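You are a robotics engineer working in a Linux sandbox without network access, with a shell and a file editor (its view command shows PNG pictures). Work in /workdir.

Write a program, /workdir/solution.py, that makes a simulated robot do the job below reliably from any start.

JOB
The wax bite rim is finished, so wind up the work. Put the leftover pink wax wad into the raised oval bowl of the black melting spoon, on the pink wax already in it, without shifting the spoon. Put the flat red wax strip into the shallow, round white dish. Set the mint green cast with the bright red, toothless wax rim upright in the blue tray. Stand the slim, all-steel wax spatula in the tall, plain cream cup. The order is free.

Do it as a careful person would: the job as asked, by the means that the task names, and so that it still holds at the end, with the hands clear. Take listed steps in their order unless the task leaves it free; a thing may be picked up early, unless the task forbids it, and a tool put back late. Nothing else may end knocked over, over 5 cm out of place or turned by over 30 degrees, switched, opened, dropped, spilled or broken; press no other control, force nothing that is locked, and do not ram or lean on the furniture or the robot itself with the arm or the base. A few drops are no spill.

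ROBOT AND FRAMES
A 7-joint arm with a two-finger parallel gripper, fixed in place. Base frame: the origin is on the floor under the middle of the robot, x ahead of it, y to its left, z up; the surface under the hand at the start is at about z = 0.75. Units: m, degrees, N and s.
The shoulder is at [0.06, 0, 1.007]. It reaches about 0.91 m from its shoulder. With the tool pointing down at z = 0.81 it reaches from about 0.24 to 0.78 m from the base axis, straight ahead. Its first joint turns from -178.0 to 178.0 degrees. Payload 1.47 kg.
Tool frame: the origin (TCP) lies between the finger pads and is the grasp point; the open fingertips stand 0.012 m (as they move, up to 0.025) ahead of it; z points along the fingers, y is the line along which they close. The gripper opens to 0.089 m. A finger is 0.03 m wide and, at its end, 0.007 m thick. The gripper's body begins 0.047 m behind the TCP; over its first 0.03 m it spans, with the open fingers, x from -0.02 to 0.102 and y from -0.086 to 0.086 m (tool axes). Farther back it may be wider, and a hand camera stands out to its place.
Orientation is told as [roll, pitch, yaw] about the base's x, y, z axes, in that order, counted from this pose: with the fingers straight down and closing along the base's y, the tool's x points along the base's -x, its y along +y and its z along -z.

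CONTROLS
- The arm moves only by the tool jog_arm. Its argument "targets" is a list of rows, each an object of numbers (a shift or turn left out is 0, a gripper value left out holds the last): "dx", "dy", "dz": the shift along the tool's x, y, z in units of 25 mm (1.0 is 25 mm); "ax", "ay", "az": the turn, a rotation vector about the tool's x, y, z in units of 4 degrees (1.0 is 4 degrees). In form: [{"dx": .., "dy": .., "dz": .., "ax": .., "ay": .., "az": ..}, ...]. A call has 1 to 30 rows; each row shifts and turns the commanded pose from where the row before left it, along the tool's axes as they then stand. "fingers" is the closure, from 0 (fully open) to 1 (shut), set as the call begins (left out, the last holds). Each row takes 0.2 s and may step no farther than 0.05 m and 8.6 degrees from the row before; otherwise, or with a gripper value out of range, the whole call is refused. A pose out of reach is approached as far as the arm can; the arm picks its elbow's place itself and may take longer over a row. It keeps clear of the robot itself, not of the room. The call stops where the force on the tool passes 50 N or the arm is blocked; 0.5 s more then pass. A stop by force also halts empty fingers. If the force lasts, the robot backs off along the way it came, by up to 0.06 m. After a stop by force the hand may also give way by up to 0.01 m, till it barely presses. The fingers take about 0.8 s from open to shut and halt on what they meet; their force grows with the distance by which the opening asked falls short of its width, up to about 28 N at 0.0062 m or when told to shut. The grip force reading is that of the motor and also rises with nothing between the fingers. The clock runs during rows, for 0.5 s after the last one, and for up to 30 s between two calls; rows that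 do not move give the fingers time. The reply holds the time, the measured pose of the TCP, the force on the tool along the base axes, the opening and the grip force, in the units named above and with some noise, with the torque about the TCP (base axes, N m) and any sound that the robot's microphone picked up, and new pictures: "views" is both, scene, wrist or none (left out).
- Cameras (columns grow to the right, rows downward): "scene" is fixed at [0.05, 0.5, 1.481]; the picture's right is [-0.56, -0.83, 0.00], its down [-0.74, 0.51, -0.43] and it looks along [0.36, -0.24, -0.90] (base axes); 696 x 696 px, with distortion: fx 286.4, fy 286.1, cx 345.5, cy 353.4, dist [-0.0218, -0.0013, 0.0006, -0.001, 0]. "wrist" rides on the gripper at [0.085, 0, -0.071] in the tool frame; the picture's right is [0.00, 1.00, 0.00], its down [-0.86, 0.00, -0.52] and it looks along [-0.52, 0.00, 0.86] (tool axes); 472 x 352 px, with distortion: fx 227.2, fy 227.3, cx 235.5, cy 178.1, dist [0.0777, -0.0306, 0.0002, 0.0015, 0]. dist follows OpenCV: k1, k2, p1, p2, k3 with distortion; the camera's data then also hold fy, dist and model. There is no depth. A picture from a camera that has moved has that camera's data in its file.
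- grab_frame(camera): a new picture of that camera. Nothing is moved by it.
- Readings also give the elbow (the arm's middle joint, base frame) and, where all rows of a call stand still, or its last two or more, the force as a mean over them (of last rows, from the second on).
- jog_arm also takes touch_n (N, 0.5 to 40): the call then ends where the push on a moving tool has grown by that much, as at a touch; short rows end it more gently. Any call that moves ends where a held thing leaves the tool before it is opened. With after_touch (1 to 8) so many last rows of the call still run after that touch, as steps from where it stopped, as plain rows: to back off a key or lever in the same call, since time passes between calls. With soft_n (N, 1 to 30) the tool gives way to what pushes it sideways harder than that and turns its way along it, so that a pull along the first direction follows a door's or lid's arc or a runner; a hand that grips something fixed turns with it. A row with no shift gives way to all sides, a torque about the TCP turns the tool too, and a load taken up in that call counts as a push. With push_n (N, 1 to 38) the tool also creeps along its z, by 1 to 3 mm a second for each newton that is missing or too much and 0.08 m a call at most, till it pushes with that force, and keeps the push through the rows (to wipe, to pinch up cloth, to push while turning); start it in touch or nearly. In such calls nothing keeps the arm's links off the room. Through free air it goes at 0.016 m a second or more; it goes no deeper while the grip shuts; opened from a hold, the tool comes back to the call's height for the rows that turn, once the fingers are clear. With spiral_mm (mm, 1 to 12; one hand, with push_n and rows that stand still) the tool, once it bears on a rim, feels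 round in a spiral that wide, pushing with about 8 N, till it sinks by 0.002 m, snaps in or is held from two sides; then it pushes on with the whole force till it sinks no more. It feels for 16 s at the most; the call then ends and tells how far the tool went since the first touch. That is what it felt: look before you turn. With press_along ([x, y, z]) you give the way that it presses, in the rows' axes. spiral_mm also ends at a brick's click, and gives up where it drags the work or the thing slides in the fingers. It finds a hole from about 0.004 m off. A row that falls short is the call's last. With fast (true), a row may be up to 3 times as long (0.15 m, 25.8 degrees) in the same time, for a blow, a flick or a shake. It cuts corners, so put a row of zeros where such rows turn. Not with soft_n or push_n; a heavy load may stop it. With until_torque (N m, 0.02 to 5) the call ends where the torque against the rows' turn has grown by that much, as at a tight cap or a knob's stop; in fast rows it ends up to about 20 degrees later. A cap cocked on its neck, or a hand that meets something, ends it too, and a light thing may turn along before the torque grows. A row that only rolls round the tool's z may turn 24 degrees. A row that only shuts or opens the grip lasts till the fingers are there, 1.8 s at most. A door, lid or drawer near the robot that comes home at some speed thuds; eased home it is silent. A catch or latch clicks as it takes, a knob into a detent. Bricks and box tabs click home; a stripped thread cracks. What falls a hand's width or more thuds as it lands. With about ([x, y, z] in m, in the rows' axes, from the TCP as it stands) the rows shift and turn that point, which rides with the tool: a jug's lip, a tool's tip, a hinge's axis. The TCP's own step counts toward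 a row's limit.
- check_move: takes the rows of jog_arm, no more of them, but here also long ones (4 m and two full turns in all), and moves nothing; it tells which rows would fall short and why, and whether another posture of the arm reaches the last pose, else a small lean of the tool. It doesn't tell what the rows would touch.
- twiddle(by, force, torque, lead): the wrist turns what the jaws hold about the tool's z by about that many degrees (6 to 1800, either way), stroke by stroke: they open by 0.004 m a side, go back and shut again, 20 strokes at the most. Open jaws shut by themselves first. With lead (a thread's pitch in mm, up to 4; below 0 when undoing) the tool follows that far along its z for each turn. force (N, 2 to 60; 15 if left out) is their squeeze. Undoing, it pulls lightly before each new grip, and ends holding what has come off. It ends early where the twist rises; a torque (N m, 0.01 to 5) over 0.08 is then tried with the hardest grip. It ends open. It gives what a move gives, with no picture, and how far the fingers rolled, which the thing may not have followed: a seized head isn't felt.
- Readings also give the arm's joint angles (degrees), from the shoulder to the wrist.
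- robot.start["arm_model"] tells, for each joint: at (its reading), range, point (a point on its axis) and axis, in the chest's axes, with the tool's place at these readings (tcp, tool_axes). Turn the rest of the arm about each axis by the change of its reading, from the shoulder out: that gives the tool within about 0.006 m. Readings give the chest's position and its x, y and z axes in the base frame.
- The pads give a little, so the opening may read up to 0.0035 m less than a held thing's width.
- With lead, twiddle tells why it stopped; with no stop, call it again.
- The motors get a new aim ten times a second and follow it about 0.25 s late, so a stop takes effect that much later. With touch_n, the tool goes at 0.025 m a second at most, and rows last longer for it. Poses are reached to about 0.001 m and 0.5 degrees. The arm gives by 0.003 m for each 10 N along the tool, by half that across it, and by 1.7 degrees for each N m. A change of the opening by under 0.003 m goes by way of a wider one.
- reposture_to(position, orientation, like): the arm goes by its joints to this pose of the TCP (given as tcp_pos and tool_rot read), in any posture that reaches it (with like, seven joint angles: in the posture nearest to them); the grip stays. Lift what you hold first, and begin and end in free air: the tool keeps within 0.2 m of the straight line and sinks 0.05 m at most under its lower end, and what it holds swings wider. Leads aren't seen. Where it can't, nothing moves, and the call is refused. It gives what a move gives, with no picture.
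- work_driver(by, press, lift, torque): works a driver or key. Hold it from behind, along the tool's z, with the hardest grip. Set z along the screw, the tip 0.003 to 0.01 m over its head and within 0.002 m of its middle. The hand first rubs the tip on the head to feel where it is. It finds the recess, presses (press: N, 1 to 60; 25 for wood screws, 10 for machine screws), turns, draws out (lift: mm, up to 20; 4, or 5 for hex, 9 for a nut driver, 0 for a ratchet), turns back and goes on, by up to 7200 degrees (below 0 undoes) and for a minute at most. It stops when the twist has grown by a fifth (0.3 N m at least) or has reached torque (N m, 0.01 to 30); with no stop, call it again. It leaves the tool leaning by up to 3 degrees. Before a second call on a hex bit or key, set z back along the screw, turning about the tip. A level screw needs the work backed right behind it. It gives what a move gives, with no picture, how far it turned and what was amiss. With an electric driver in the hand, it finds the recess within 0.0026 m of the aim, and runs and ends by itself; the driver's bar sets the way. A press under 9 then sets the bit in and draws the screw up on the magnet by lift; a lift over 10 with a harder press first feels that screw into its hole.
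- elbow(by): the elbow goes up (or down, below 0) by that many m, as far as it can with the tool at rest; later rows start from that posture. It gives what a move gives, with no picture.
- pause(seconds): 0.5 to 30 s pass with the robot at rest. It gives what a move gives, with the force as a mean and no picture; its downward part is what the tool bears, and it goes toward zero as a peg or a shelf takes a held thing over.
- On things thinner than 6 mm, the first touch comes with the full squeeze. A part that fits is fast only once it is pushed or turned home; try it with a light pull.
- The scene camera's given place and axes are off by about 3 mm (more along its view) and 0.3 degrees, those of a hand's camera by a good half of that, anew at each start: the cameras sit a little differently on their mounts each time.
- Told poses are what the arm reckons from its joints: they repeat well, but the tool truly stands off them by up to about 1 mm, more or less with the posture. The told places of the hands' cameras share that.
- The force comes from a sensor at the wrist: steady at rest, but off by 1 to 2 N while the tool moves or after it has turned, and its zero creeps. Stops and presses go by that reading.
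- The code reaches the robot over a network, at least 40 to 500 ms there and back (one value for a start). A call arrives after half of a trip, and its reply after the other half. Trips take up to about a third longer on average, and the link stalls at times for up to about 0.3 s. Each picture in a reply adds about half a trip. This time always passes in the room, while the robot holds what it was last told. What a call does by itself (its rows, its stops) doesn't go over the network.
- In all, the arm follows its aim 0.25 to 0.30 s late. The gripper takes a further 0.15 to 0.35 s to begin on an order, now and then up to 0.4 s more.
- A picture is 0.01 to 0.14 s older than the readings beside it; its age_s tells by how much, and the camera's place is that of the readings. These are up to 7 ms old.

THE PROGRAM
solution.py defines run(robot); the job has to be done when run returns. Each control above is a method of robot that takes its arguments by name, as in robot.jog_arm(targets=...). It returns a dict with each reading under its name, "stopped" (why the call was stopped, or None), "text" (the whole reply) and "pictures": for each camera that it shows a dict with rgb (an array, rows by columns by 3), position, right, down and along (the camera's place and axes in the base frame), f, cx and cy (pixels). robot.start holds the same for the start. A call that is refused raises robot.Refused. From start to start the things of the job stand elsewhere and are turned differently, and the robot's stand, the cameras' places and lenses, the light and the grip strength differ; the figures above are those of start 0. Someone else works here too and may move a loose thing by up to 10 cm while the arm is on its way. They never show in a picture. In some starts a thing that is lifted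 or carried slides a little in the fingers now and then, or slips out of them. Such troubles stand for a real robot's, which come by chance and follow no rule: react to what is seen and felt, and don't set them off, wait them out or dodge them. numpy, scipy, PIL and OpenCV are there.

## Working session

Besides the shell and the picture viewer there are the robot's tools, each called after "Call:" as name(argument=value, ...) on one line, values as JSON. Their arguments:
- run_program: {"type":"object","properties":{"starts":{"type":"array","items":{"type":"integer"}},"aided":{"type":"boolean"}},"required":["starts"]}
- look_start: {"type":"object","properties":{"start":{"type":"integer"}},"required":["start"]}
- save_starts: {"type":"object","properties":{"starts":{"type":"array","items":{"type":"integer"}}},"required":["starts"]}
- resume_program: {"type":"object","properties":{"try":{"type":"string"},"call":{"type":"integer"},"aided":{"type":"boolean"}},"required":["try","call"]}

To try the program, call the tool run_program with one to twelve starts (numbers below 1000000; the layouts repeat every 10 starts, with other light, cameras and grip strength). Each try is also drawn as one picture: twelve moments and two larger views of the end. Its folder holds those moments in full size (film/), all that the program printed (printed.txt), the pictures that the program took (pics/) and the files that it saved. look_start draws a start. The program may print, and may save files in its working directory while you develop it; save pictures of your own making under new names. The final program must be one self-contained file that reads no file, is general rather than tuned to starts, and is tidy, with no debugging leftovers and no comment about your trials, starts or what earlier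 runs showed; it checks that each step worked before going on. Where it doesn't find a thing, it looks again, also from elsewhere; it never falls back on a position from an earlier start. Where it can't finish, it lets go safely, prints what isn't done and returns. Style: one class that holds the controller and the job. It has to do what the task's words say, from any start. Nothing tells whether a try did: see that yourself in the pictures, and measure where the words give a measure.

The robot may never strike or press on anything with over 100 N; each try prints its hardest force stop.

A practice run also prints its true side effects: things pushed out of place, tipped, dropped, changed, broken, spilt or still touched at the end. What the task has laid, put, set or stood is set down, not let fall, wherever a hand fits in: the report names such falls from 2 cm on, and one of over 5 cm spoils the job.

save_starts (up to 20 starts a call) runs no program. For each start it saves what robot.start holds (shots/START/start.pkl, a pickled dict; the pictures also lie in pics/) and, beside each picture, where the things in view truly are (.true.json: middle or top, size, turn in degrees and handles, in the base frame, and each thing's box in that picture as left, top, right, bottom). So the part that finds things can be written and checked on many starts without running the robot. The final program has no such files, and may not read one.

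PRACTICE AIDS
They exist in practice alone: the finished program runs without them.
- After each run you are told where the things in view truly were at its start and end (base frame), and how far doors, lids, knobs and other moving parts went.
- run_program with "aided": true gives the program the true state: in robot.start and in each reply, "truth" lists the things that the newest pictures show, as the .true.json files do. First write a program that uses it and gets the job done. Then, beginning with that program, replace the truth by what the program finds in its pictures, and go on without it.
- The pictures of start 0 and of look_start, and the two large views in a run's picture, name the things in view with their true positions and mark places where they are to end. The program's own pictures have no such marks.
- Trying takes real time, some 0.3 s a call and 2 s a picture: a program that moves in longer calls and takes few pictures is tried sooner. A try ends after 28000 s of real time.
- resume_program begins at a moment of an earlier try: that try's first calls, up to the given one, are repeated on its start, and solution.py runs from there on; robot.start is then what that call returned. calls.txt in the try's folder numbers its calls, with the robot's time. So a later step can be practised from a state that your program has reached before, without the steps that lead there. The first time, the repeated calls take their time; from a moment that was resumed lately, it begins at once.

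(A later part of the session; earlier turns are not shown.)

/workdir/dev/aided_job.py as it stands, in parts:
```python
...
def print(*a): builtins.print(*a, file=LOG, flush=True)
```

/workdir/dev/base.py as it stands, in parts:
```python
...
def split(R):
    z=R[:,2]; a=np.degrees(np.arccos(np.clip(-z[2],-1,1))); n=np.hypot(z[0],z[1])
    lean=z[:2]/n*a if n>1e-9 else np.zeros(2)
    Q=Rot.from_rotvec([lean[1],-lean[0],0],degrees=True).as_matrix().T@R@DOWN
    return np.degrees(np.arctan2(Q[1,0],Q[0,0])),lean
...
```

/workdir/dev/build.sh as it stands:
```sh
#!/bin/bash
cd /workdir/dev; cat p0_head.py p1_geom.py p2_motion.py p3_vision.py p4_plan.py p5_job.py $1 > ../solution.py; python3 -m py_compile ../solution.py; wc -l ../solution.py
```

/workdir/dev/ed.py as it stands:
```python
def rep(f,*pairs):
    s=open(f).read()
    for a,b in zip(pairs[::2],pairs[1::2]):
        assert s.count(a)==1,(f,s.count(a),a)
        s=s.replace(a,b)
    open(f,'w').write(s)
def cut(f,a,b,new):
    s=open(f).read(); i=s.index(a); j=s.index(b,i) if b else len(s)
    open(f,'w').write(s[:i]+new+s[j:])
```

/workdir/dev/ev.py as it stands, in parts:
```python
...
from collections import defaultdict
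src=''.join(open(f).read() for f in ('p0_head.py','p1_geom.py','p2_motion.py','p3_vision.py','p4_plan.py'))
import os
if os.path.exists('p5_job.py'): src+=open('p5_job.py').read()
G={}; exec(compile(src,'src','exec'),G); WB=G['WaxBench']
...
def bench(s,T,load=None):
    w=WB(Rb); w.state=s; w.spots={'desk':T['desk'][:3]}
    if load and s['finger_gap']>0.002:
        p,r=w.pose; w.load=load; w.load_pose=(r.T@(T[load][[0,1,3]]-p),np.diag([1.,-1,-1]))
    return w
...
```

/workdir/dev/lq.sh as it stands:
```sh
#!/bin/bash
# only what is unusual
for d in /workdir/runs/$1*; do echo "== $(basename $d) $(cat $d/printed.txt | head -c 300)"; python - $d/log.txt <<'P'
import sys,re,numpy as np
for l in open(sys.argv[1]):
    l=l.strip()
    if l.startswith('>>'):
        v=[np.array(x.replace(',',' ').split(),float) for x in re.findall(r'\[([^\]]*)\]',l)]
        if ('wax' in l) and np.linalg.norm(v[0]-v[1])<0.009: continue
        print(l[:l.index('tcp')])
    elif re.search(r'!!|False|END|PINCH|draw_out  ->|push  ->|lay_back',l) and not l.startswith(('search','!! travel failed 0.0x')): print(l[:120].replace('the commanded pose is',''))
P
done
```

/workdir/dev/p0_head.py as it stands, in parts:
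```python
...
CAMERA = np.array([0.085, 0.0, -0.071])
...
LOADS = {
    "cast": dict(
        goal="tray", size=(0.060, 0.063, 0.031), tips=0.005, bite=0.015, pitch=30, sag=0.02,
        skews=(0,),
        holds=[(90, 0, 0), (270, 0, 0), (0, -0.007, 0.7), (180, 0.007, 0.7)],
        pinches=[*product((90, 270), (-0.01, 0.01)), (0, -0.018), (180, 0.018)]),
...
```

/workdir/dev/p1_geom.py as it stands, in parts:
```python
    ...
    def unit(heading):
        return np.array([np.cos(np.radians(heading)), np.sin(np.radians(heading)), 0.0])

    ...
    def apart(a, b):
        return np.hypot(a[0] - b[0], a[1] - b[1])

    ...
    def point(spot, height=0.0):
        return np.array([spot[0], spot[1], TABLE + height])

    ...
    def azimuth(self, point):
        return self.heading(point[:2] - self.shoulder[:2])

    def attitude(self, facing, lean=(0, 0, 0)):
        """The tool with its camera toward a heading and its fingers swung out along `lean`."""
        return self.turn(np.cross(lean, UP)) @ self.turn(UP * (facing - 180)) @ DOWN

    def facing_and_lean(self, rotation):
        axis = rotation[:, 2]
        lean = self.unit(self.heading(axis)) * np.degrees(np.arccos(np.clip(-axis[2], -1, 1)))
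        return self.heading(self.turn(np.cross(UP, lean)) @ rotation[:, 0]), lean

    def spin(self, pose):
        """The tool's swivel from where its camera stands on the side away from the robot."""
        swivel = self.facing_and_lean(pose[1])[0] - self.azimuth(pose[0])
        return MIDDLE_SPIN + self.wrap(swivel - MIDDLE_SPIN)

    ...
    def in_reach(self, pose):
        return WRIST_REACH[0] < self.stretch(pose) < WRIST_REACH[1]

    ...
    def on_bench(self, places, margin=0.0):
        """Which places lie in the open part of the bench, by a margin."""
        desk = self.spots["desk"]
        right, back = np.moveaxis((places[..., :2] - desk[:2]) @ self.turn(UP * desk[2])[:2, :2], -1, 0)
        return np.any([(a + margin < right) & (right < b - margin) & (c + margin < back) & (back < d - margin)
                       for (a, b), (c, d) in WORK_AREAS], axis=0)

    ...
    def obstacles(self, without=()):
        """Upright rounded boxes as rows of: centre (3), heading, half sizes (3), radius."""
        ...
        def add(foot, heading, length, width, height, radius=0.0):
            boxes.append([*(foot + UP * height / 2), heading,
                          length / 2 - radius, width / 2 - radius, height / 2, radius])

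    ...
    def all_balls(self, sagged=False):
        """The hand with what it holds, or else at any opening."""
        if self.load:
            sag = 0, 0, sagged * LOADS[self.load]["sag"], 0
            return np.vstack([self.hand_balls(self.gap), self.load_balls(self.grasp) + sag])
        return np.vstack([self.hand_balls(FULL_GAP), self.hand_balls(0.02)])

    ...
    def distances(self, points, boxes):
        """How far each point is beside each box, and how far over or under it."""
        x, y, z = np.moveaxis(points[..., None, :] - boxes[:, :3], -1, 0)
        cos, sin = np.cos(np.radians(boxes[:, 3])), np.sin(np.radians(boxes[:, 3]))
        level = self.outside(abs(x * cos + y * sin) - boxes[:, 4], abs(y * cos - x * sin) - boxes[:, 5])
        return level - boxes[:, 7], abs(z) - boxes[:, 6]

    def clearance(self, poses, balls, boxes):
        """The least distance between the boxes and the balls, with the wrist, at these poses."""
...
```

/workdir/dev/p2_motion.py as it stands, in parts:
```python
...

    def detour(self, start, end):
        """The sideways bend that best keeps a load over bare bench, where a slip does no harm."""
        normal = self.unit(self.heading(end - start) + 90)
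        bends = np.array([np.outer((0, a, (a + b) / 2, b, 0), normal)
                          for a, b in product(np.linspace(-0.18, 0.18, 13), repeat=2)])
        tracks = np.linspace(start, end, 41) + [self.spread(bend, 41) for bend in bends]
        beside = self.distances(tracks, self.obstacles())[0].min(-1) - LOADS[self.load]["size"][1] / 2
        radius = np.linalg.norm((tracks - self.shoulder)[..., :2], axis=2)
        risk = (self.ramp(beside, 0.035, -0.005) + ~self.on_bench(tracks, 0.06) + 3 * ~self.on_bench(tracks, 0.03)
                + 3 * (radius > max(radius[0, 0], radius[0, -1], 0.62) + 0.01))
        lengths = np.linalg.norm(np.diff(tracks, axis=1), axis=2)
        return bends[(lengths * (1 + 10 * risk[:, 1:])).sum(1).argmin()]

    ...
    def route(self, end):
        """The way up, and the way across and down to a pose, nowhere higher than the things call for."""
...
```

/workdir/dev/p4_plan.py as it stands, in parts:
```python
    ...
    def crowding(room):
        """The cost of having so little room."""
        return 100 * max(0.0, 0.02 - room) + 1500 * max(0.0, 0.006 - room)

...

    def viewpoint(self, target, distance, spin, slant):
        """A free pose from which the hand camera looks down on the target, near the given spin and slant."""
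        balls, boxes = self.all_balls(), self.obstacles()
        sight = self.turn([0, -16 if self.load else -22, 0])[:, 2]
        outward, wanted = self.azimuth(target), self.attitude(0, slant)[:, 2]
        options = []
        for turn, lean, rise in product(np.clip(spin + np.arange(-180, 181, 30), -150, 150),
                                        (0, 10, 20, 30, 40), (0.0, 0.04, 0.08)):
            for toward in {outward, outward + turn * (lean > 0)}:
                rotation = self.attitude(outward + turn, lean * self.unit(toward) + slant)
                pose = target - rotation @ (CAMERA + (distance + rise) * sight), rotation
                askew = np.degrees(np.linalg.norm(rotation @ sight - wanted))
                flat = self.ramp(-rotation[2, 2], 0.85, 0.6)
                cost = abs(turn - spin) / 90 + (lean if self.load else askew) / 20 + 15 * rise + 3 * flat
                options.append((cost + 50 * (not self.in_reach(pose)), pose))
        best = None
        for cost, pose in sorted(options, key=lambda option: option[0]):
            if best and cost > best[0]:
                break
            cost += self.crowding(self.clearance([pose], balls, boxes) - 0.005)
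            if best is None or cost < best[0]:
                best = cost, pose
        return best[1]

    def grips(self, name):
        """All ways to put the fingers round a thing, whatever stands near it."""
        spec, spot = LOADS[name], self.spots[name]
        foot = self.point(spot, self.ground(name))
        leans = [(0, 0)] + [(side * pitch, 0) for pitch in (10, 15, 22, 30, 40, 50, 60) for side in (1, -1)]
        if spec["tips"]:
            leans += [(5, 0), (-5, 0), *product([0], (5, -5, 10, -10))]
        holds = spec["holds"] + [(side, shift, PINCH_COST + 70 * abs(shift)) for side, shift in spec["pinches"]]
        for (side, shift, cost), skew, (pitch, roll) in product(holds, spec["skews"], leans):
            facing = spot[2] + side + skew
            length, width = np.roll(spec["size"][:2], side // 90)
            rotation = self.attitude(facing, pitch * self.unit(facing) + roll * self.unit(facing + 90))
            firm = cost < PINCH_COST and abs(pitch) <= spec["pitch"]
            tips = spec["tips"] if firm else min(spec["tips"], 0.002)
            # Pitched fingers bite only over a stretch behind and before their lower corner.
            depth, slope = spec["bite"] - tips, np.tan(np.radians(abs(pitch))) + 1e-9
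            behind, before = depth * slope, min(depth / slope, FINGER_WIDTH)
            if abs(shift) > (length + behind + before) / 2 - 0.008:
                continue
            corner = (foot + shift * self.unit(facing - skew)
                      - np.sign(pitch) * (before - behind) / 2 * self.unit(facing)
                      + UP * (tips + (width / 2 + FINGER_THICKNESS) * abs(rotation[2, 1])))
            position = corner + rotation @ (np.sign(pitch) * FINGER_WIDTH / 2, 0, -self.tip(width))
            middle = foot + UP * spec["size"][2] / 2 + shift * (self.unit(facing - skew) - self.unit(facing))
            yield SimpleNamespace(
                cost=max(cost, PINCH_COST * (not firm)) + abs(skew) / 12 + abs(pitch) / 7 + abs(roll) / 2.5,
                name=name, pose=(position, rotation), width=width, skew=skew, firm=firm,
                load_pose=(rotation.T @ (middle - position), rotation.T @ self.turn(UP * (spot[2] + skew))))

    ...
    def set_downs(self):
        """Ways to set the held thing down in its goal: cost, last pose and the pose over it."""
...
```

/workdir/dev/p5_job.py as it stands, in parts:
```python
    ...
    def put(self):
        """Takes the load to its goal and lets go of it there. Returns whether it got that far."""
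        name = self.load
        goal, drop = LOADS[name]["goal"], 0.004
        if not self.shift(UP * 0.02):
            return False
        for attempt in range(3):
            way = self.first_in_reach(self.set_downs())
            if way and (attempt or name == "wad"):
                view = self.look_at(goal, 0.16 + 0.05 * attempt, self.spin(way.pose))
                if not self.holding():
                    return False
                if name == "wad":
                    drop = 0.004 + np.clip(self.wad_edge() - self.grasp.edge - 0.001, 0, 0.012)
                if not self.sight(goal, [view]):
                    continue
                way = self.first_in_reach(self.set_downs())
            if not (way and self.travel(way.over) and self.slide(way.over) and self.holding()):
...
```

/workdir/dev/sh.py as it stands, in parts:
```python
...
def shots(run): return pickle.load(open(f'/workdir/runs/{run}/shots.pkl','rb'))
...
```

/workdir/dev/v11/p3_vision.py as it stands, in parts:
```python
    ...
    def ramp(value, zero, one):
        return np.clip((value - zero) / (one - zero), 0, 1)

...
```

Call:
run_program(starts=[90,91,92,93,94,95,96,97,98,99], aided=true)

```text
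start 90: the program ran to its end; ended at 326 s after 189 calls; force stops 0; side effects: none; picture: runs/025_start90/film.png
truly, at the start (base frame, m): pink wax wad middle [0.216, 0.508, 0.76], turned -164.0 degrees; melting spoon bowl top [0.387, 0.282, 0.815], turned -45.0 degrees; red wax strip middle [0.53, 0.187, 0.752], turned -142.0 degrees; white plastic dish middle [0.222, 0.628, 0.758], turned -131.0 degrees; mint cast with wax rim middle [0.391, 0.452, 0.766], turned 59.0 degrees; finished tray top [0.018, 0.598, 0.754], turned 141.0 degrees; steel wax spatula middle [0.517, 0.339, 0.754], turned -21.0 degrees; instrument cup middle [0.361, 0.088, 0.798], turned -114.0 degrees; blue job tray middle [0.018, 0.598, 0.765], turned 141.0 degrees; yellow note middle [0.371, 0.679, 1.027], turned -45.0 degrees
truly, at the end (base frame, m): pink wax wad middle [0.389, 0.282, 0.828], turned -132.0 degrees; melting spoon bowl top [0.387, 0.282, 0.815], turned -45.0 degrees; red wax strip middle [0.221, 0.628, 0.756], turned -75.0 degrees; white plastic dish middle [0.222, 0.628, 0.758], turned -131.0 degrees; mint cast with wax rim middle [0.018, 0.599, 0.769], turned 51.0 degrees; finished tray top [0.018, 0.598, 0.754], turned 141.0 degrees; steel wax spatula middle [0.363, 0.074, 0.826], turned -87.0 degrees; instrument cup middle [0.361, 0.088, 0.798], turned -114.0 degrees; white note middle [0.656, 0.391, 1.012], turned -45.0 degrees; torch head middle [0.69, 0.23, 0.828], turned -45.0 degrees; wax melting spoon middle [0.351, 0.313, 0.787], turned -45.0 degrees; alcohol torch bottle middle [0.689, 0.23, 0.807], turned -45.0 degrees; cream note middle [0.504, 0.535, 1.012], turned -45.0 degrees; wax sheet box middle [0.778, 0.424, 1.073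], turned -45.0 degrees; wick holder middle [0.554, 0.457, 0.777], turned -45.0 degrees; wax sheet box middle [0.778, 0.424, 1.101], turned -42.0 degrees
truly, parts that move: tooth case lid turns from 0 (shut) to 150 (open) degrees: -0 at the start, -0 to -0 on the way, -0 at the end; tooth case lid turns from 0 (shut) to 150 (open) degrees: -0 at the start, -0 to -0 on the way, -0 at the end; tooth case lid turns from 0 (shut) to 150 (open) degrees: -0 at the start, -0 to -0 on the way, -0 at the end; tooth case lid turns from 0 (shut) to 150 (open) degrees: -0 at the start, -0 to -0 on the way, -0 at the end; tooth case lid turns from 0 (shut) to 150 (open) degrees: -0 at the start, -0 to -0 on the way, -0 at the end; tooth case lid turns from 0 (shut) to 150 (open) degrees: -0 at the start, -0 to -0 on the way, -0 at the end; tooth case lid turns from 0 (shut) to 150 (open) degrees: -0 at the start, -0 to -0 on the way, -0 at the end; tooth case lid turns from 0 (shut) to 150 (open) degrees: -0 at the start, -0 to -0 on the way, -0 at the end
Lost the hold on the cast; it will be taken up anew.

start 91: the program ran to its end; ended at 328 s after 175 calls; force stops 0; side effects: none; picture: runs/025_start91/film.png
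truly, at the start (base frame, m): pink wax wad middle [0.209, 0.356, 0.76], turned 165.0 degrees; melting spoon bowl top [0.422, 0.388, 0.815], turned -45.0 degrees; red wax strip middle [0.331, 0.276, 0.752], turned 138.0 degrees; white plastic dish middle [0.178, 0.768, 0.758], turned -5.0 degrees; mint cast with wax rim middle [0.42, 0.618, 0.766], turned 147.0 degrees; finished tray top [0.028, 0.646, 0.754], turned -104.0 degrees; steel wax spatula middle [0.611, 0.482, 0.754], turned -137.0 degrees; instrument cup middle [0.502, 0.296, 0.798], turned 78.0 degrees; wax melting spoon middle [0.387, 0.419, 0.787], turned -45.0 degrees; white note middle [0.691, 0.498, 1.012], turned -45.0 degrees; torch head middle [0.725, 0.336, 0.828], turned -45.0 degrees; cream note middle [0.539, 0.642, 1.012], turned -45.0 degrees; alcohol torch bottle middle [0.725, 0.337, 0.807], turned -45.0 degrees
truly, at the end (base frame, m): pink wax wad middle [0.422, 0.39, 0.828], turned -133.0 degrees; melting spoon bowl top [0.422, 0.388, 0.815], turned -45.0 degrees; red wax strip middle [0.177, 0.767, 0.756], turned -129.0 degrees; white plastic dish middle [0.178, 0.768, 0.758], turned -5.0 degrees; mint cast with wax rim middle [0.027, 0.646, 0.769], turned 167.0 degrees; finished tray top [0.028, 0.647, 0.754], turned -104.0 degrees; steel wax spatula middle [0.498, 0.31, 0.826], turned 106.0 degrees; instrument cup middle [0.502, 0.296, 0.798], turned 78.0 degrees; wax melting spoon middle [0.387, 0.419, 0.787], turned -45.0 degrees; torch head middle [0.725, 0.336, 0.828], turned -45.0 degrees; white note middle [0.691, 0.498, 1.012], turned -45.0 degrees; alcohol torch bottle middle [0.725, 0.337, 0.807], turned -45.0 degrees
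truly, parts that move: tooth case lid turns from 0 (shut) to 150 (open) degrees: -0 at the start, -0 to -0 on the way, -0 at the end; tooth case lid turns from 0 (shut) to 150 (open) degrees: -0 at the start, -0 to -0 on the way, -0 at the end; tooth case lid turns from 0 (shut) to 150 (open) degrees: -0 at the start, -0 to -0 on the way, -0 at the end; tooth case lid turns from 0 (shut) to 150 (open) degrees: -0 at the start, -0 to -0 on the way, -0 at the end; tooth case lid turns from 0 (shut) to 150 (open) degrees: -0 at the start, -0 to -0 on the way, -0 at the end; lighter button slides from 0 (shut) to 4 (open) mm: -0 at the start, -0 to -0 on the way, -0 at the end; tooth case lid turns from 0 (shut) to 150 (open) degrees: -0 at the start, -0 to -0 on the way, -0 at the end; tooth case lid turns from 0 (shut) to 150 (open) degrees: -0 at the start, -0 to -0 on the way, -0 at the end

start 92: the program ran to its end; ended at 322 s after 185 calls; force stops 0; side effects: none; picture: runs/025_start92/film.png
truly, at the start (base frame, m): pink wax wad middle [0.326, 0.186, 0.76], turned 92.0 degrees; melting spoon bowl top [0.387, 0.353, 0.815], turned -45.0 degrees; red wax strip middle [0.226, 0.301, 0.752], turned 141.0 degrees; white plastic dish middle [0.145, 0.761, 0.758], turned 15.0 degrees; mint cast with wax rim middle [0.399, 0.601, 0.766], turned 0.0 degrees; finished tray top [0.117, 0.479, 0.754], turned 84.0 degrees; steel wax spatula middle [0.455, 0.456, 0.754], turned 133.0 degrees; instrument cup middle [0.426, 0.216, 0.798], turned -72.0 degrees; blue job tray middle [0.117, 0.479, 0.765], turned 84.0 degrees
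truly, at the end (base frame, m): pink wax wad middle [0.386, 0.352, 0.828], turned 46.0 degrees; melting spoon bowl top [0.387, 0.353, 0.815], turned -45.0 degrees; red wax strip middle [0.144, 0.75, 0.756], turned 83.0 degrees; white plastic dish middle [0.145, 0.761, 0.758], turned 15.0 degrees; mint cast with wax rim middle [0.119, 0.478, 0.769], turned -5.0 degrees; finished tray top [0.117, 0.48, 0.754], turned 84.0 degrees; steel wax spatula middle [0.414, 0.232, 0.831], turned 121.0 degrees; instrument cup middle [0.426, 0.216, 0.798], turned -72.0 degrees; torch head middle [0.69, 0.301, 0.828], turned -45.0 degrees; white note middle [0.656, 0.462, 1.012], turned -45.0 degrees; alcohol torch bottle middle [0.689, 0.301, 0.807], turned -45.0 degrees; wax melting spoon middle [0.351, 0.384, 0.787], turned -45.0 degrees; cream note middle [0.504, 0.606, 1.012], turned -45.0 degrees
truly, parts that move: tooth case lid turns from 0 (shut) to 150 (open) degrees: -0 at the start, -0 to -0 on the way, -0 at the end; tooth case lid turns from 0 (shut) to 150 (open) degrees: -0 at the start, -0 to -0 on the way, -0 at the end; tooth case lid turns from 0 (shut) to 150 (open) degrees: -0 at the start, -0 to -0 on the way, -0 at the end; tooth case lid turns from 0 (shut) to 150 (open) degrees: -0 at the start, -0 to -0 on the way, -0 at the end; tooth case lid turns from 0 (shut) to 150 (open) degrees: -0 at the start, -0 to -0 on the way, -0 at the end; tooth case lid turns from 0 (shut) to 150 (open) degrees: -0 at the start, -0 to -0 on the way, -0 at the end; tooth case lid turns from 0 (shut) to 150 (open) degrees: -0 at the start, -0 to -0 on the way, -0 at the end; tooth case lid turns from 0 (shut) to 150 (open) degrees: -0 at the start, -0 to -0 on the way, -0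 at the end

start 93: the program ran to its end; ended at 290 s after 172 calls; force stops 0; side effects: none; picture: runs/025_start93/film.png
truly, at the start (base frame, m): pink wax wad middle [0.149, 0.301, 0.76], turned 55.0 degrees; melting spoon bowl top [0.387, 0.282, 0.815], turned -45.0 degrees; red wax strip middle [0.409, 0.145, 0.752], turned -120.0 degrees; white plastic dish middle [0.209, 0.672, 0.758], turned -11.0 degrees; mint cast with wax rim middle [0.407, 0.521, 0.766], turned 171.0 degrees; finished tray top [0.116, 0.45, 0.754], turned -170.0 degrees; steel wax spatula middle [0.474, 0.363, 0.754], turned 111.0 degrees; instrument cup middle [0.528, 0.189, 0.798], turned -121.0 degrees; beige note middle [0.452, 0.598, 1.012], turned -45.0 degrees; wax melting spoon middle [0.351, 0.313, 0.787], turned -45.0 degrees; cream note middle [0.504, 0.536, 1.012], turned -45.0 degrees; yellow note middle [0.37, 0.679, 1.027], turned -45.0 degrees; blue job tray middle [0.116, 0.45, 0.765], turned -170.0 degrees; yellow study cast middle [0.507, 0.677, 1.074], turned -55.0 degrees; blue study cast middle [0.571, 0.613, 1.071], turned -43.0 degrees; white note middle [0.656, 0.392, 1.012], turned -45.0 degrees
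truly, at the end (base frame, m): pink wax wad middle [0.385, 0.283, 0.828], turned 49.0 degrees; melting spoon bowl top [0.387, 0.282, 0.815], turned -45.0 degrees; red wax strip middle [0.209, 0.672, 0.756], turned -73.0 degrees; white plastic dish middle [0.209, 0.672, 0.758], turned -11.0 degrees; mint cast with wax rim middle [0.118, 0.448, 0.769], turned -80.0 degrees; finished tray top [0.116, 0.45, 0.754], turned -170.0 degrees; steel wax spatula middle [0.527, 0.204, 0.826], turned 95.0 degrees; instrument cup middle [0.528, 0.189, 0.798], turned -121.0 degrees; torch head middle [0.69, 0.23, 0.828], turned -45.0 degrees; white note middle [0.656, 0.392, 1.012], turned -45.0 degrees; alcohol torch bottle middle [0.689, 0.231, 0.807], turned -45.0 degrees; wax melting spoon middle [0.351, 0.313, 0.787], turned -45.0 degrees; cream note middle [0.504, 0.536, 1.012], turned -45.0 degrees; wax sheet box middle [0.778, 0.425, 1.073], turned -45.0 degrees; wax sheet box middle [0.778, 0.425, 1.101], turned -42.0 degrees; wick holder middle [0.554, 0.457, 0.777], turned -45.0 degrees
truly, parts that move: tooth case lid turns from 0 (shut) to 150 (open) degrees: -0 at the start, -0 to -0 on the way, -0 at the end; tooth case lid turns from 0 (shut) to 150 (open) degrees: -0 at the start, -0 to -0 on the way, -0 at the end; tooth case lid turns from 0 (shut) to 150 (open) degrees: -0 at the start, -0 to -0 on the way, -0 at the end; tooth case lid turns from 0 (shut) to 150 (open) degrees: -0 at the start, -0 to -0 on the way, -0 at the end; tooth case lid turns from 0 (shut) to 150 (open) degrees: -0 at the start, -0 to -0 on the way, -0 at the end; tooth case lid turns from 0 (shut) to 150 (open) degrees: -0 at the start, -0 to -0 on the way, -0 at the end; tooth case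 lid turns from 0 (shut) to 150 (open) degrees: -0 at the start, -0 to -0 on the way, -0 at the end; tooth case lid turns from 0 (shut) to 150 (open) degrees: -0 at the start, -0 to -0 on the way, -0 at the end

start 94: the program ran to its end; ended at 400 s after 222 calls; force stops 0; side effects: none; picture: runs/025_start94/film.png
truly, at the start (base frame, m): pink wax wad middle [0.346, 0.427, 0.76], turned -71.0 degrees; melting spoon bowl top [0.458, 0.282, 0.815], turned -45.0 degrees; red wax strip middle [0.44, 0.188, 0.752], turned -112.0 degrees; white plastic dish middle [0.275, 0.713, 0.758], turned 142.0 degrees; mint cast with wax rim middle [0.412, 0.546, 0.766], turned 73.0 degrees; finished tray top [0.124, 0.639, 0.754], turned 29.0 degrees; steel wax spatula middle [0.605, 0.301, 0.754], turned -57.0 degrees; instrument cup middle [0.498, 0.136, 0.798], turned 3.0 degrees; blue job tray middle [0.124, 0.639, 0.765], turned 29.0 degrees
truly, at the end (base frame, m): pink wax wad middle [0.458, 0.283, 0.828], turned -142.0 degrees; melting spoon bowl top [0.458, 0.282, 0.815], turned -45.0 degrees; red wax strip middle [0.276, 0.709, 0.756], turned -77.0 degrees; white plastic dish middle [0.275, 0.713, 0.758], turned 142.0 degrees; mint cast with wax rim middle [0.125, 0.64, 0.769], turned 119.0 degrees; finished tray top [0.124, 0.639, 0.754], turned 29.0 degrees; steel wax spatula middle [0.506, 0.123, 0.826], turned -55.0 degrees; instrument cup middle [0.498, 0.136, 0.798], turned 3.0 degrees; wax melting spoon middle [0.422, 0.313, 0.787], turned -45.0 degrees; white note middle [0.727, 0.391, 1.012], turned -45.0 degrees; torch head middle [0.761, 0.23, 0.828], turned -45.0 degrees; cream note middle [0.575, 0.535, 1.012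], turned -45.0 degrees; alcohol torch bottle middle [0.76, 0.23, 0.807], turned -45.0 degrees
truly, parts that move: tooth case lid turns from 0 (shut) to 150 (open) degrees: -0 at the start, -0 to -0 on the way, -0 at the end; tooth case lid turns from 0 (shut) to 150 (open) degrees: -0 at the start, -0 to -0 on the way, -0 at the end; tooth case lid turns from 0 (shut) to 150 (open) degrees: -0 at the start, -0 to -0 on the way, -0 at the end; tooth case lid turns from 0 (shut) to 150 (open) degrees: -0 at the start, -0 to -0 on the way, -0 at the end; tooth case lid turns from 0 (shut) to 150 (open) degrees: -0 at the start, -0 to -0 on the way, -0 at the end; tooth case lid turns from 0 (shut) to 150 (open) degrees: -0 at the start, -0 to -0 on the way, -0 at the end; tooth case lid turns from 0 (shut) to 150 (open) degrees: -0 at the start, -0 to -0 on the way, -0 at the end; tooth case lid turns from 0 (shut) to 150 (open) degrees: -0 at the start, -0 to -0 on the way, -0 at the end
Lost the hold on the cast; it will be taken up anew.
Lost the hold on the wad; it will be taken up anew.

start 95: the program ran to its end; ended at 415 s after 237 calls; force stops 0; side effects: none; picture: runs/025_start95/film.png
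truly, at the start (base frame, m): pink wax wad middle [0.298, 0.51, 0.76], turned -51.0 degrees; melting spoon bowl top [0.422, 0.317, 0.815], turned -45.0 degrees; red wax strip middle [0.428, 0.393, 0.752], turned -64.0 degrees; white plastic dish middle [0.23, 0.717, 0.758], turned -97.0 degrees; mint cast with wax rim middle [0.419, 0.526, 0.766], turned 79.0 degrees; finished tray top [0.109, 0.518, 0.754], turned 34.0 degrees; steel wax spatula middle [0.526, 0.41, 0.754], turned 153.0 degrees; instrument cup middle [0.479, 0.234, 0.798], turned -135.0 degrees; blue job tray middle [0.109, 0.518, 0.765], turned 34.0 degrees; yellow note middle [0.406, 0.715, 1.027], turned -45.0 degrees
truly, at the end (base frame, m): pink wax wad middle [0.422, 0.318, 0.828], turned -133.0 degrees; melting spoon bowl top [0.422, 0.317, 0.815], turned -45.0 degrees; red wax strip middle [0.229, 0.718, 0.756], turned -43.0 degrees; white plastic dish middle [0.23, 0.717, 0.758], turned -97.0 degrees; mint cast with wax rim middle [0.109, 0.519, 0.769], turned 123.0 degrees; finished tray top [0.109, 0.518, 0.754], turned 34.0 degrees; steel wax spatula middle [0.476, 0.249, 0.826], turned -81.0 degrees; instrument cup middle [0.479, 0.234, 0.798], turned -135.0 degrees; wax melting spoon middle [0.387, 0.349, 0.787], turned -45.0 degrees; white note middle [0.691, 0.427, 1.012], turned -45.0 degrees; torch head middle [0.725, 0.265, 0.828], turned -45.0 degrees; cream note middle [0.539, 0.571, 1.012], turned -45.0 degrees; alcohol torch bottle middle [0.725, 0.266, 0.807], turned -45.0 degrees; beige note middle [0.488, 0.633, 1.012], turned -45.0 degrees; wick holder middle [0.59, 0.492, 0.777], turned -45.0 degrees
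truly, parts that move: tooth case lid turns from 0 (shut) to 150 (open) degrees: -0 at the start, -0 to -0 on the way, -0 at the end; tooth case lid turns from 0 (shut) to 150 (open) degrees: -0 at the start, -0 to -0 on the way, -0 at the end; tooth case lid turns from 0 (shut) to 150 (open) degrees: -0 at the start, -0 to -0 on the way, -0 at the end; tooth case lid turns from 0 (shut) to 150 (open) degrees: -0 at the start, -0 to -0 on the way, -0 at the end; tooth case lid turns from 0 (shut) to 150 (open) degrees: -0 at the start, -0 to -0 on the way, -0 at the end; tooth case lid turns from 0 (shut) to 150 (open) degrees: -0 at the start, -0 to -0 on the way, -0 at the end; tooth case lid turns from 0 (shut) to 150 (open) degrees: -0 at the start, -0 to -0 on the way, -0 at the end; tooth case lid turns from 0 (shut) to 150 (open) degrees: -0 at the start, -0 to -0 on the way, -0 at the end

start 96: the program ran to its end; ended at 305 s after 162 calls; force stops 0; side effects: none; picture: runs/025_start96/film.png
truly, at the start (base frame, m): pink wax wad middle [0.264, 0.4, 0.76], turned 60.0 degrees; melting spoon bowl top [0.422, 0.317, 0.815], turned -45.0 degrees; red wax strip middle [0.305, 0.441, 0.752], turned -112.0 degrees; white plastic dish middle [0.22, 0.716, 0.758], turned -116.0 degrees; mint cast with wax rim middle [0.449, 0.505, 0.766], turned 28.0 degrees; finished tray top [0.116, 0.496, 0.754], turned -21.0 degrees; steel wax spatula middle [0.542, 0.363, 0.754], turned 125.0 degrees; instrument cup middle [0.424, 0.15, 0.798], turned 91.0 degrees
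truly, at the end (base frame, m): pink wax wad middle [0.421, 0.318, 0.828], turned 45.0 degrees; melting spoon bowl top [0.422, 0.317, 0.815], turned -45.0 degrees; red wax strip middle [0.219, 0.711, 0.756], turned -103.0 degrees; white plastic dish middle [0.22, 0.716, 0.758], turned -116.0 degrees; mint cast with wax rim middle [0.119, 0.497, 0.769], turned -22.0 degrees; finished tray top [0.116, 0.496, 0.754], turned -21.0 degrees; steel wax spatula middle [0.415, 0.167, 0.83], turned 115.0 degrees; instrument cup middle [0.424, 0.15, 0.798], turned 91.0 degrees; torch head middle [0.725, 0.265, 0.828], turned -45.0 degrees; white note middle [0.691, 0.427, 1.012], turned -45.0 degrees; wax melting spoon middle [0.387, 0.349, 0.787], turned -45.0 degrees; alcohol torch bottle middle [0.725, 0.266, 0.807], turned -45.0 degrees
truly, parts that move: tooth case lid turns from 0 (shut) to 150 (open) degrees: -0 at the start, -0 to -0 on the way, -0 at the end; tooth case lid turns from 0 (shut) to 150 (open) degrees: -0 at the start, -0 to -0 on the way, -0 at the end; tooth case lid turns from 0 (shut) to 150 (open) degrees: -0 at the start, -0 to -0 on the way, -0 at the end; tooth case lid turns from 0 (shut) to 150 (open) degrees: -0 at the start, -0 to -0 on the way, -0 at the end; tooth case lid turns from 0 (shut) to 150 (open) degrees: -0 at the start, -0 to -0 on the way, -0 at the end; tooth case lid turns from 0 (shut) to 150 (open) degrees: -0 at the start, -0 to -0 on the way, -0 at the end

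start 97: the program ran to its end; ended at 326 s after 194 calls; force stops 0; side effects: none; picture: runs/025_start97/film.png
truly, at the start (base frame, m): pink wax wad middle [0.363, 0.269, 0.76], turned -74.0 degrees; melting spoon bowl top [0.523, -0.024, 0.815], turned -90.0 degrees; red wax strip middle [0.381, 0.067, 0.752], turned 93.0 degrees; white plastic dish middle [0.66, 0.386, 0.758], turned -123.0 degrees; mint cast with wax rim middle [0.672, 0.202, 0.766], turned -5.0 degrees; finished tray top [0.424, 0.458, 0.754], turned -100.0 degrees; steel wax spatula middle [0.63, -0.07, 0.754], turned -97.0 degrees; instrument cup middle [0.448, -0.158, 0.798], turned -102.0 degrees; wax melting spoon middle [0.52, 0.023, 0.787], turned -90.0 degrees; cream note middle [0.785, 0.072, 1.012], turned -90.0 degrees; white note middle [0.791, -0.137, 1.012], turned -90.0 degrees; beige note middle [0.793, 0.153, 1.012], turned -90.0 degrees
truly, at the end (base frame, m): pink wax wad middle [0.523, -0.025, 0.828], turned -179.0 degrees; melting spoon bowl top [0.523, -0.024, 0.815], turned -90.0 degrees; red wax strip middle [0.653, 0.382, 0.756], turned 33.0 degrees; white plastic dish middle [0.66, 0.386, 0.758], turned -123.0 degrees; mint cast with wax rim middle [0.424, 0.459, 0.769], turned 81.0 degrees; finished tray top [0.424, 0.458, 0.754], turned -100.0 degrees; steel wax spatula middle [0.443, -0.178, 0.831], turned -97.0 degrees; instrument cup middle [0.448, -0.158, 0.798], turned -102.0 degrees; white note middle [0.791, -0.137, 1.012], turned -90.0 degrees; wax melting spoon middle [0.52, 0.023, 0.787], turned -90.0 degrees; torch head middle [0.7, -0.276, 0.828], turned -90.0 degrees; cream note middle [0.785, 0.072, 1.012],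 turned -90.0 degrees; alcohol torch bottle middle [0.7, -0.275, 0.807], turned -90.0 degrees; beige note middle [0.793, 0.153, 1.012], turned -90.0 degrees; wick holder middle [0.765, -0.019, 0.777], turned -90.0 degrees; cream study cast middle [0.887, -0.011, 1.074], turned -76.0 degrees
truly, parts that move: tooth case lid turns from 0 (shut) to 150 (open) degrees: -0 at the start, -0 to -0 on the way, -0 at the end; tooth case lid turns from 0 (shut) to 150 (open) degrees: -0 at the start, -0 to -0 on the way, -0 at the end; tooth case lid turns from 0 (shut) to 150 (open) degrees: -0 at the start, -0 to -0 on the way, -0 at the end; tooth case lid turns from 0 (shut) to 150 (open) degrees: -0 at the start, -0 to -0 on the way, -0 at the end; tooth case lid turns from 0 (shut) to 150 (open) degrees: -0 at the start, -0 to -0 on the way, -0 at the end; tooth case lid turns from 0 (shut) to 150 (open) degrees: -0 at the start, -0 to -0 on the way, -0 at the end; tooth case lid turns from 0 (shut) to 150 (open) degrees: -0 at the start, -0 to -0 on the way, -0 at the end; tooth case lid turns from 0 (shut) to 150 (open) degrees: -0 at the start, -0 to -0 on the way, -0 at the end
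Lost the hold on the wad; it will be taken up anew.

start 98: the program ran to its end; ended at 298 s after 162 calls; force stops 0; side effects: none; picture: runs/025_start98/film.png
truly, at the start (base frame, m): pink wax wad middle [0.359, 0.228, 0.76], turned 115.0 degrees; melting spoon bowl top [0.523, -0.074, 0.815], turned -90.0 degrees; red wax strip middle [0.366, -0.083, 0.752], turned 155.0 degrees; white plastic dish middle [0.632, 0.297, 0.758], turned 4.0 degrees; mint cast with wax rim middle [0.653, 0.104, 0.766], turned 53.0 degrees; finished tray top [0.455, 0.451, 0.754], turned -169.0 degrees; steel wax spatula middle [0.649, -0.126, 0.754], turned 94.0 degrees; instrument cup middle [0.534, -0.223, 0.798], turned 151.0 degrees; blue job tray middle [0.455, 0.451, 0.765], turned -169.0 degrees; yellow note middle [0.792, 0.218, 1.027], turned -90.0 degrees
truly, at the end (base frame, m): pink wax wad middle [0.522, -0.071, 0.828], turned 2.0 degrees; melting spoon bowl top [0.523, -0.074, 0.815], turned -90.0 degrees; red wax strip middle [0.631, 0.296, 0.756], turned -153.0 degrees; white plastic dish middle [0.632, 0.297, 0.758], turned 4.0 degrees; mint cast with wax rim middle [0.456, 0.451, 0.769], turned 100.0 degrees; finished tray top [0.455, 0.451, 0.754], turned -169.0 degrees; steel wax spatula middle [0.543, -0.211, 0.826], turned -132.0 degrees; instrument cup middle [0.534, -0.223, 0.798], turned 151.0 degrees; torch head middle [0.7, -0.326, 0.828], turned -90.0 degrees; white note middle [0.791, -0.187, 1.012], turned -90.0 degrees; wax melting spoon middle [0.52, -0.027, 0.787], turned -90.0 degrees; alcohol torch bottle middle [0.7, -0.325, 0.807], turned -90.0 degrees; cream note middle [0.785, 0.022, 1.012], turned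 -90.0 degrees
truly, parts that move: tooth case lid turns from 0 (shut) to 150 (open) degrees: -0 at the start, -0 to -0 on the way, -0 at the end; tooth case lid turns from 0 (shut) to 150 (open) degrees: -0 at the start, -0 to -0 on the way, -0 at the end; tooth case lid turns from 0 (shut) to 150 (open) degrees: -0 at the start, -0 to -0 on the way, -0 at the end; tooth case lid turns from 0 (shut) to 150 (open) degrees: -0 at the start, -0 to -0 on the way, -0 at the end; tooth case lid turns from 0 (shut) to 150 (open) degrees: -0 at the start, -0 to -0 on the way, -0 at the end; tooth case lid turns from 0 (shut) to 150 (open) degrees: -0 at the start, -0 to -0 on the way, -0 at the end; tooth case lid turns from 0 (shut) to 150 (open) degrees: -0 at the start, -0 to -0 on the way, -0 at the end; tooth case lid turns from 0 (shut) to 150 (open) degrees: -0 at the start, -0 to -0 on the way, -0 at the end

start 99: the program ran to its end; ended at 295 s after 164 calls; force stops 0; side effects: none; picture: runs/025_start99/film.png
truly, at the start (base frame, m): pink wax wad middle [0.544, 0.256, 0.76], turned 119.0 degrees; melting spoon bowl top [0.493, 0.317, 0.815], turned -45.0 degrees; red wax strip middle [0.364, 0.46, 0.752], turned 161.0 degrees; white plastic dish middle [0.275, 0.703, 0.758], turned 131.0 degrees; mint cast with wax rim middle [0.519, 0.479, 0.766], turned -131.0 degrees; finished tray top [0.129, 0.6, 0.754], turned -93.0 degrees; steel wax spatula middle [0.638, 0.39, 0.754], turned 140.0 degrees; instrument cup middle [0.406, 0.219, 0.798], turned 127.0 degrees; wax melting spoon middle [0.457, 0.349, 0.787], turned -45.0 degrees
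truly, at the end (base frame, m): pink wax wad middle [0.492, 0.317, 0.828], turned -128.0 degrees; melting spoon bowl top [0.493, 0.317, 0.815], turned -45.0 degrees; red wax strip middle [0.275, 0.702, 0.756], turned -167.0 degrees; white plastic dish middle [0.276, 0.703, 0.758], turned 131.0 degrees; mint cast with wax rim middle [0.129, 0.599, 0.769], turned -91.0 degrees; finished tray top [0.129, 0.6, 0.754], turned -93.0 degrees; steel wax spatula middle [0.418, 0.209, 0.826], turned 130.0 degrees; instrument cup middle [0.406, 0.219, 0.798], turned 127.0 degrees; wax melting spoon middle [0.457, 0.349, 0.787], turned -45.0 degrees; cream note middle [0.61, 0.571, 1.012], turned -45.0 degrees; white note middle [0.762, 0.427, 1.012], turned -45.0 degrees; beige note middle [0.558, 0.633, 1.012], turned -45.0 degrees
truly, parts that move: tooth case lid turns from 0 (shut) to 150 (open) degrees: -0 at the start, -0 to -0 on the way, -0 at the end; tooth case lid turns from 0 (shut) to 150 (open) degrees: -0 at the start, -0 to -0 on the way, -0 at the end; tooth case lid turns from 0 (shut) to 150 (open) degrees: -0 at the start, -0 to -0 on the way, -0 at the end; tooth case lid turns from 0 (shut) to 150 (open) degrees: -0 at the start, -0 to -0 on the way, -0 at the end; tooth case lid turns from 0 (shut) to 150 (open) degrees: -0 at the start, -0 to -0 on the way, -0 at the end; tooth case lid turns from 0 (shut) to 150 (open) degrees: -0 at the start, -0 to -0 on the way, -0 at the end
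```

```bash
cd /workdir/dev; ./lq.sh 025 | grep -v "bowl_is_heaped\|travel failed" | head -70
```

```text
== 025_start90 Lost the hold on the cast; it will be taken up anew.
!! 68.6 stopped in row 10: the held thing left the tool;  [0.2396, 0.433, 0.8068] 0.0
put  -> False z 0.8068 gap 0.0
!! cast_pose 0.83 [0.35  0.453 0.768] tilt 6 truth [([0.351, 0.454, 0.766], 0)] #15
has_tumbled  -> False z 0.903 gap 0.0887
END [-1.2  1.7 -0.4] ['cast', 'spatula', 'strip', 'wad'] 325.8 cpu 26.967808741
== 025_start91 
>> moved 173.5 pink wax wad [0.209 0.356 0.76 ] [0.252 0.338 0.76 ] 
>> moved 174.7 pink wax wad [0.252 0.338 0.76 ] [0.286 0.324 0.76 ] 
still_there wad -> False z 0.8355 gap 0.0515
pick wad -> False z 0.8355 gap 0.0515
END [0.3 0.4 0.1] ['cast', 'spatula', 'strip', 'wad'] 328.2 cpu 23.446803548
== 025_start92 
>> moved 111.2 red wax strip [0.226 0.301 0.752] [0.315 0.265 0.752] 
still_there strip -> False z 0.7745 gap 0.0381
pick strip -> False z 0.8313 gap 0.0383
END [-0.6  0.9 -0.2] ['cast', 'spatula', 'strip', 'wad'] 321.6 cpu 23.747436963
== 025_start93 
>> moved 147.6 pink wax wad [0.149 0.301 0.76 ] [0.212 0.272 0.76 ] 
still_there wad -> False z 0.835 gap 0.0517
pick wad -> False z 0.835 gap 0.0517
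END [1.  1.2 0.4] ['cast', 'spatula', 'strip', 'wad'] 289.9 cpu 24.350974922
== 025_start94 Lost the hold on the cast; it will be taken up anew.
Lost the hold on the wad; it will be taken up anew.
!! 76.2 stopped in row 21: the held thing left the tool;  [0.2087, 0.5464, 0.8263] 0.0
put  -> False z 0.8263 gap 0.0
!! cast_pose 0.86 [0.261 0.523 0.769] tilt 5 truth [([0.262, 0.522, 0.765], 0)] #15
has_tumbled  -> False z 0.903 gap 0.0888
!! 234.7 stopped in row 8: the held thing left the tool;   [0.4631, 0.4023, 0.8635] 0.0
put  -> False z 0.8629 gap 0.0
check wad -> False z 0.9685 gap 0.0888
END [-1.2  0.3 -0.4] ['cast', 'spatula', 'strip', 'wad'] 400.3 cpu 30.241529728
== 025_start95 
way 0 of 204 cost 6.8 spin -10 lean 0 gap 0.078 w 0.046 PINCH x -0.012
can_carry  -> False z 0.7743 gap 0.048
draw_out  -> True z 0.8259 gap 0.0616
>> moved 157.4 red wax strip [0.458 0.38  0.752] [0.374 0.425 0.752] 
still_there strip -> False z 0.7747 gap 0.038
pick strip -> False z 0.8311 gap 0.038
way 0 of 78 cost 7.1 spin -10 lean 0 gap 0.072 w 0.046 PINCH x -0.012
can_carry  -> False z 0.7738 gap 0.0464
draw_out  -> True z 0.8258 gap 0.0604
END [-0.8  2.7 -0.3] ['cast', 'spatula', 'strip', 'wad'] 414.9 cpu 32.020178327
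== 025_start96 
END [-1.3  2.2 -0.5] ['cast', 'spatula', 'strip', 'wad'] 305.3 cpu 22.154464832
== 025_start97 Lost the hold on the wad; it will be taken up anew.
!! 175.3 stopped in row 20: the held thing left the tool;  [0.5206, 0.0183, 0.9063] 0.0
put  -> False z 0.9063 gap 0.0
check wad -> False z 0.9683 gap 0.0888
END [-1.5  0.4 -0.5] ['cast', 'spatula', 'strip', 'wad'] 326.0 cpu 25.271137154
== 025_start98 
>> moved 198.8 pink wax wad [ 0.522 -0.072  0.837] [ 0.522 -0.071  0.828] 
END [-1.9  2.  -0.7] ['cast', 'spatula', 'strip', 'wad'] 298.4 cpu 21.776351672
== 025_start99 
END [0.1 1.  0. ] ['cast', 'spatula', 'strip', 'wad'] 295.0 cpu 21.396622387
```

```bash
cd /workdir/dev; mkdir -p v12 && cp p*.py v12/; python - <<'E'
from ed import *
rep('p2_motion.py','''    def detour(self, start, end):
        """The sideways bend that best keeps a load over bare bench, where a slip does no harm."""
''','''    def harm(self, places):
        """What a fall of the load would cost at these places: nothing over the bare bench."""
        beside = self.distances(places, self.obstacles())[0].min(-1) - LOADS[self.load]["size"][1] / 2
        return self.ramp(beside, 0.035, -0.005) + ~self.on_bench(places, 0.06) + 3 * ~self.on_bench(places, 0.03)

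    def detour(self, start, end):
        """The sideways bend that best keeps a load from passing over other things."""
''','''        beside = self.distances(tracks, self.obstacles())[0].min(-1) - LOADS[self.load]["size"][1] / 2
        radius''','        radius','''        risk = (self.ramp(beside, 0.035, -0.005) + ~self.on_bench(tracks, 0.06) + 3 * ~self.on_bench(tracks, 0.03)
                + 3 * (radius > max(radius[0, 0], radius[0, -1], 0.62) + 0.01))
''','''        risk = self.harm(tracks) + 3 * (radius > max(radius[0, 0], radius[0, -1], 0.62) + 0.01)
''')
cut('p4_plan.py','    def viewpoint(','    def grips(','''    def viewpoint(self, target, distance, spin, slant):
        """A free pose from which the hand camera looks down on the target, near the given spin and slant."""
        balls, boxes = self.all_balls(), self.obstacles()
        # With a load, the camera looks askance, so that the load can wait beside the target.
        sights = self.turn([(-27, -16, 0), (27, -16, 0), (0, -16, 0)] if self.load else [(0, -22, 0)])[..., 2]
        outward, wanted = self.azimuth(target), self.attitude(0, slant)[:, 2]
        options = []
        for turn, lean in product(np.clip(spin + np.arange(-180, 181, 30), -150, 150), (0, 10, 20, 30, 40)):
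            for toward in {outward, outward + turn * (lean > 0)}:
                rotation = self.attitude(outward + turn, lean * self.unit(toward) + slant)
                flat = self.ramp(-rotation[2, 2], 0.85, 0.6)
                for sight, rise in product(sights, (0.0, 0.04, 0.08)):
                    pose = target - rotation @ (CAMERA + (distance + rise) * sight), rotation
                    askew = lean if self.load else np.degrees(np.linalg.norm(rotation @ sight - wanted))
                    cost = abs(turn - spin) / 90 + askew / 20 + 15 * rise + 3 * flat
                    options.append((cost + 50 * (not self.in_reach(pose)), pose))
        best = None
        for cost, pose in sorted(options, key=lambda option: option[0]):
            if best and cost > best[0]:
                break
            cost += self.crowding(self.clearance([pose], balls, boxes) - 0.005)
            if self.load:
                cost += 0.5 * self.harm(pose[0]) + 2 * self.apart(pose[0], self.pose[0])
            if best is None or cost < best[0]:
                best = cost, pose
        return best[1]

''')
rep('p5_job.py','0.16 + 0.05 * attempt','0.14 + 0.06 * attempt')
E
cat > pl3.py <<'E'
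from ev import *
from sh import *
import glob
np.set_printoptions(suppress=True,precision=3,linewidth=200)
best=lambda L: min(L,key=lambda o:o.cost,default=None)
for d in sorted(glob.glob('/workdir/runs/025_*')):
    run=d.split('/')[-1]; S=shots(run)
    s=[x for x in S if x[0]=='pick wad' and x[3]=='wad'][0]
    w=WB(Rb); w.state=s[1]; w.spots=dict(s[2]); w.placed=set(s[5]); w.released=set(w.placed)
    w.shoulder=np.add(s[1]['chest position'],[0.06,0,0])
    w.load='wad'; w.grasp=G['SimpleNamespace'](name='wad',load_pose=s[4])
    w.state=dict(s[1]); w.state['tcp_pos']=list(np.add(s[1]['tcp_pos'],[0,0,.02]))
    way=best(w.set_downs()); t=time.time()
    v=w.viewpoint(w.point(w.spots['bowl'],.074),.14,w.spin(way.pose),(0,0,0)); t=time.time()-t
    path=sum(w.route(v),[]); P=np.array([p[0] for p in path]); L=np.linalg.norm(np.diff(P[:,:2],axis=0),axis=1)
    b=w.spots['bowl']; rel=(v[0]-w.point(b))@w.turn(G['UP']*b[2])
    print(run,'rel',rel,'spin %.0f %.0f'%(w.spin(way.pose),w.spin(v)),'lean %.0f'%np.linalg.norm(w.facing_and_lean(v[1])[1]),'harm %.2f'%w.harm(v[0]),'len %.2f harmlen %.3f'%(L.sum(),(L*w.harm(P[1:])).sum()),'over z %.3f'%way.over[0][2],'%.2f s'%t)
E
OMP_NUM_THREADS=1 python pl3.py
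```

```text
025_start90 rel [0.048 0.063 0.123] spin 97 102 lean 0 harm 0.00 len 0.33 harmlen 0.019 over z 0.870 0.07 s
025_start91 rel [ 0.048 -0.063  0.123] spin 91 97 lean 0 harm 0.00 len 0.12 harmlen 0.000 over z 0.870 0.05 s
025_start92 rel [ 0.048 -0.063  0.123] spin 91 98 lean 0 harm 0.13 len 0.12 harmlen 0.013 over z 0.870 0.05 s
025_start93 rel [-0.048 -0.063  0.123] spin -82 -89 lean 0 harm 0.10 len 0.08 harmlen 0.003 over z 0.870 0.05 s
025_start94 rel [-0.048  0.063  0.123] spin -77 -83 lean 0 harm 0.10 len 0.15 harmlen 0.004 over z 0.870 0.05 s
025_start95 rel [-0.048  0.063  0.123] spin -84 -90 lean 0 harm 0.10 len 0.18 harmlen 0.016 over z 0.870 0.05 s
025_start96 rel [ 0.048 -0.063  0.123] spin 97 105 lean 0 harm 0.00 len 0.24 harmlen 0.000 over z 0.870 0.05 s
025_start97 rel [-0.048 -0.063  0.123] spin -85 -91 lean 0 harm 0.10 len 0.34 harmlen 0.002 over z 0.870 0.05 s
025_start98 rel [-0.048 -0.063  0.123] spin -77 -82 lean 0 harm 0.10 len 0.32 harmlen 0.002 over z 0.870 0.06 s
025_start99 rel [ 0.063 -0.048  0.123] spin 11 19 lean 0 harm 0.00 len 0.07 harmlen 0.000 over z 0.869 0.05 s
```

```bash
cd /workdir/dev; ./build.sh tail.py
```

```text
1578 ../solution.py
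```

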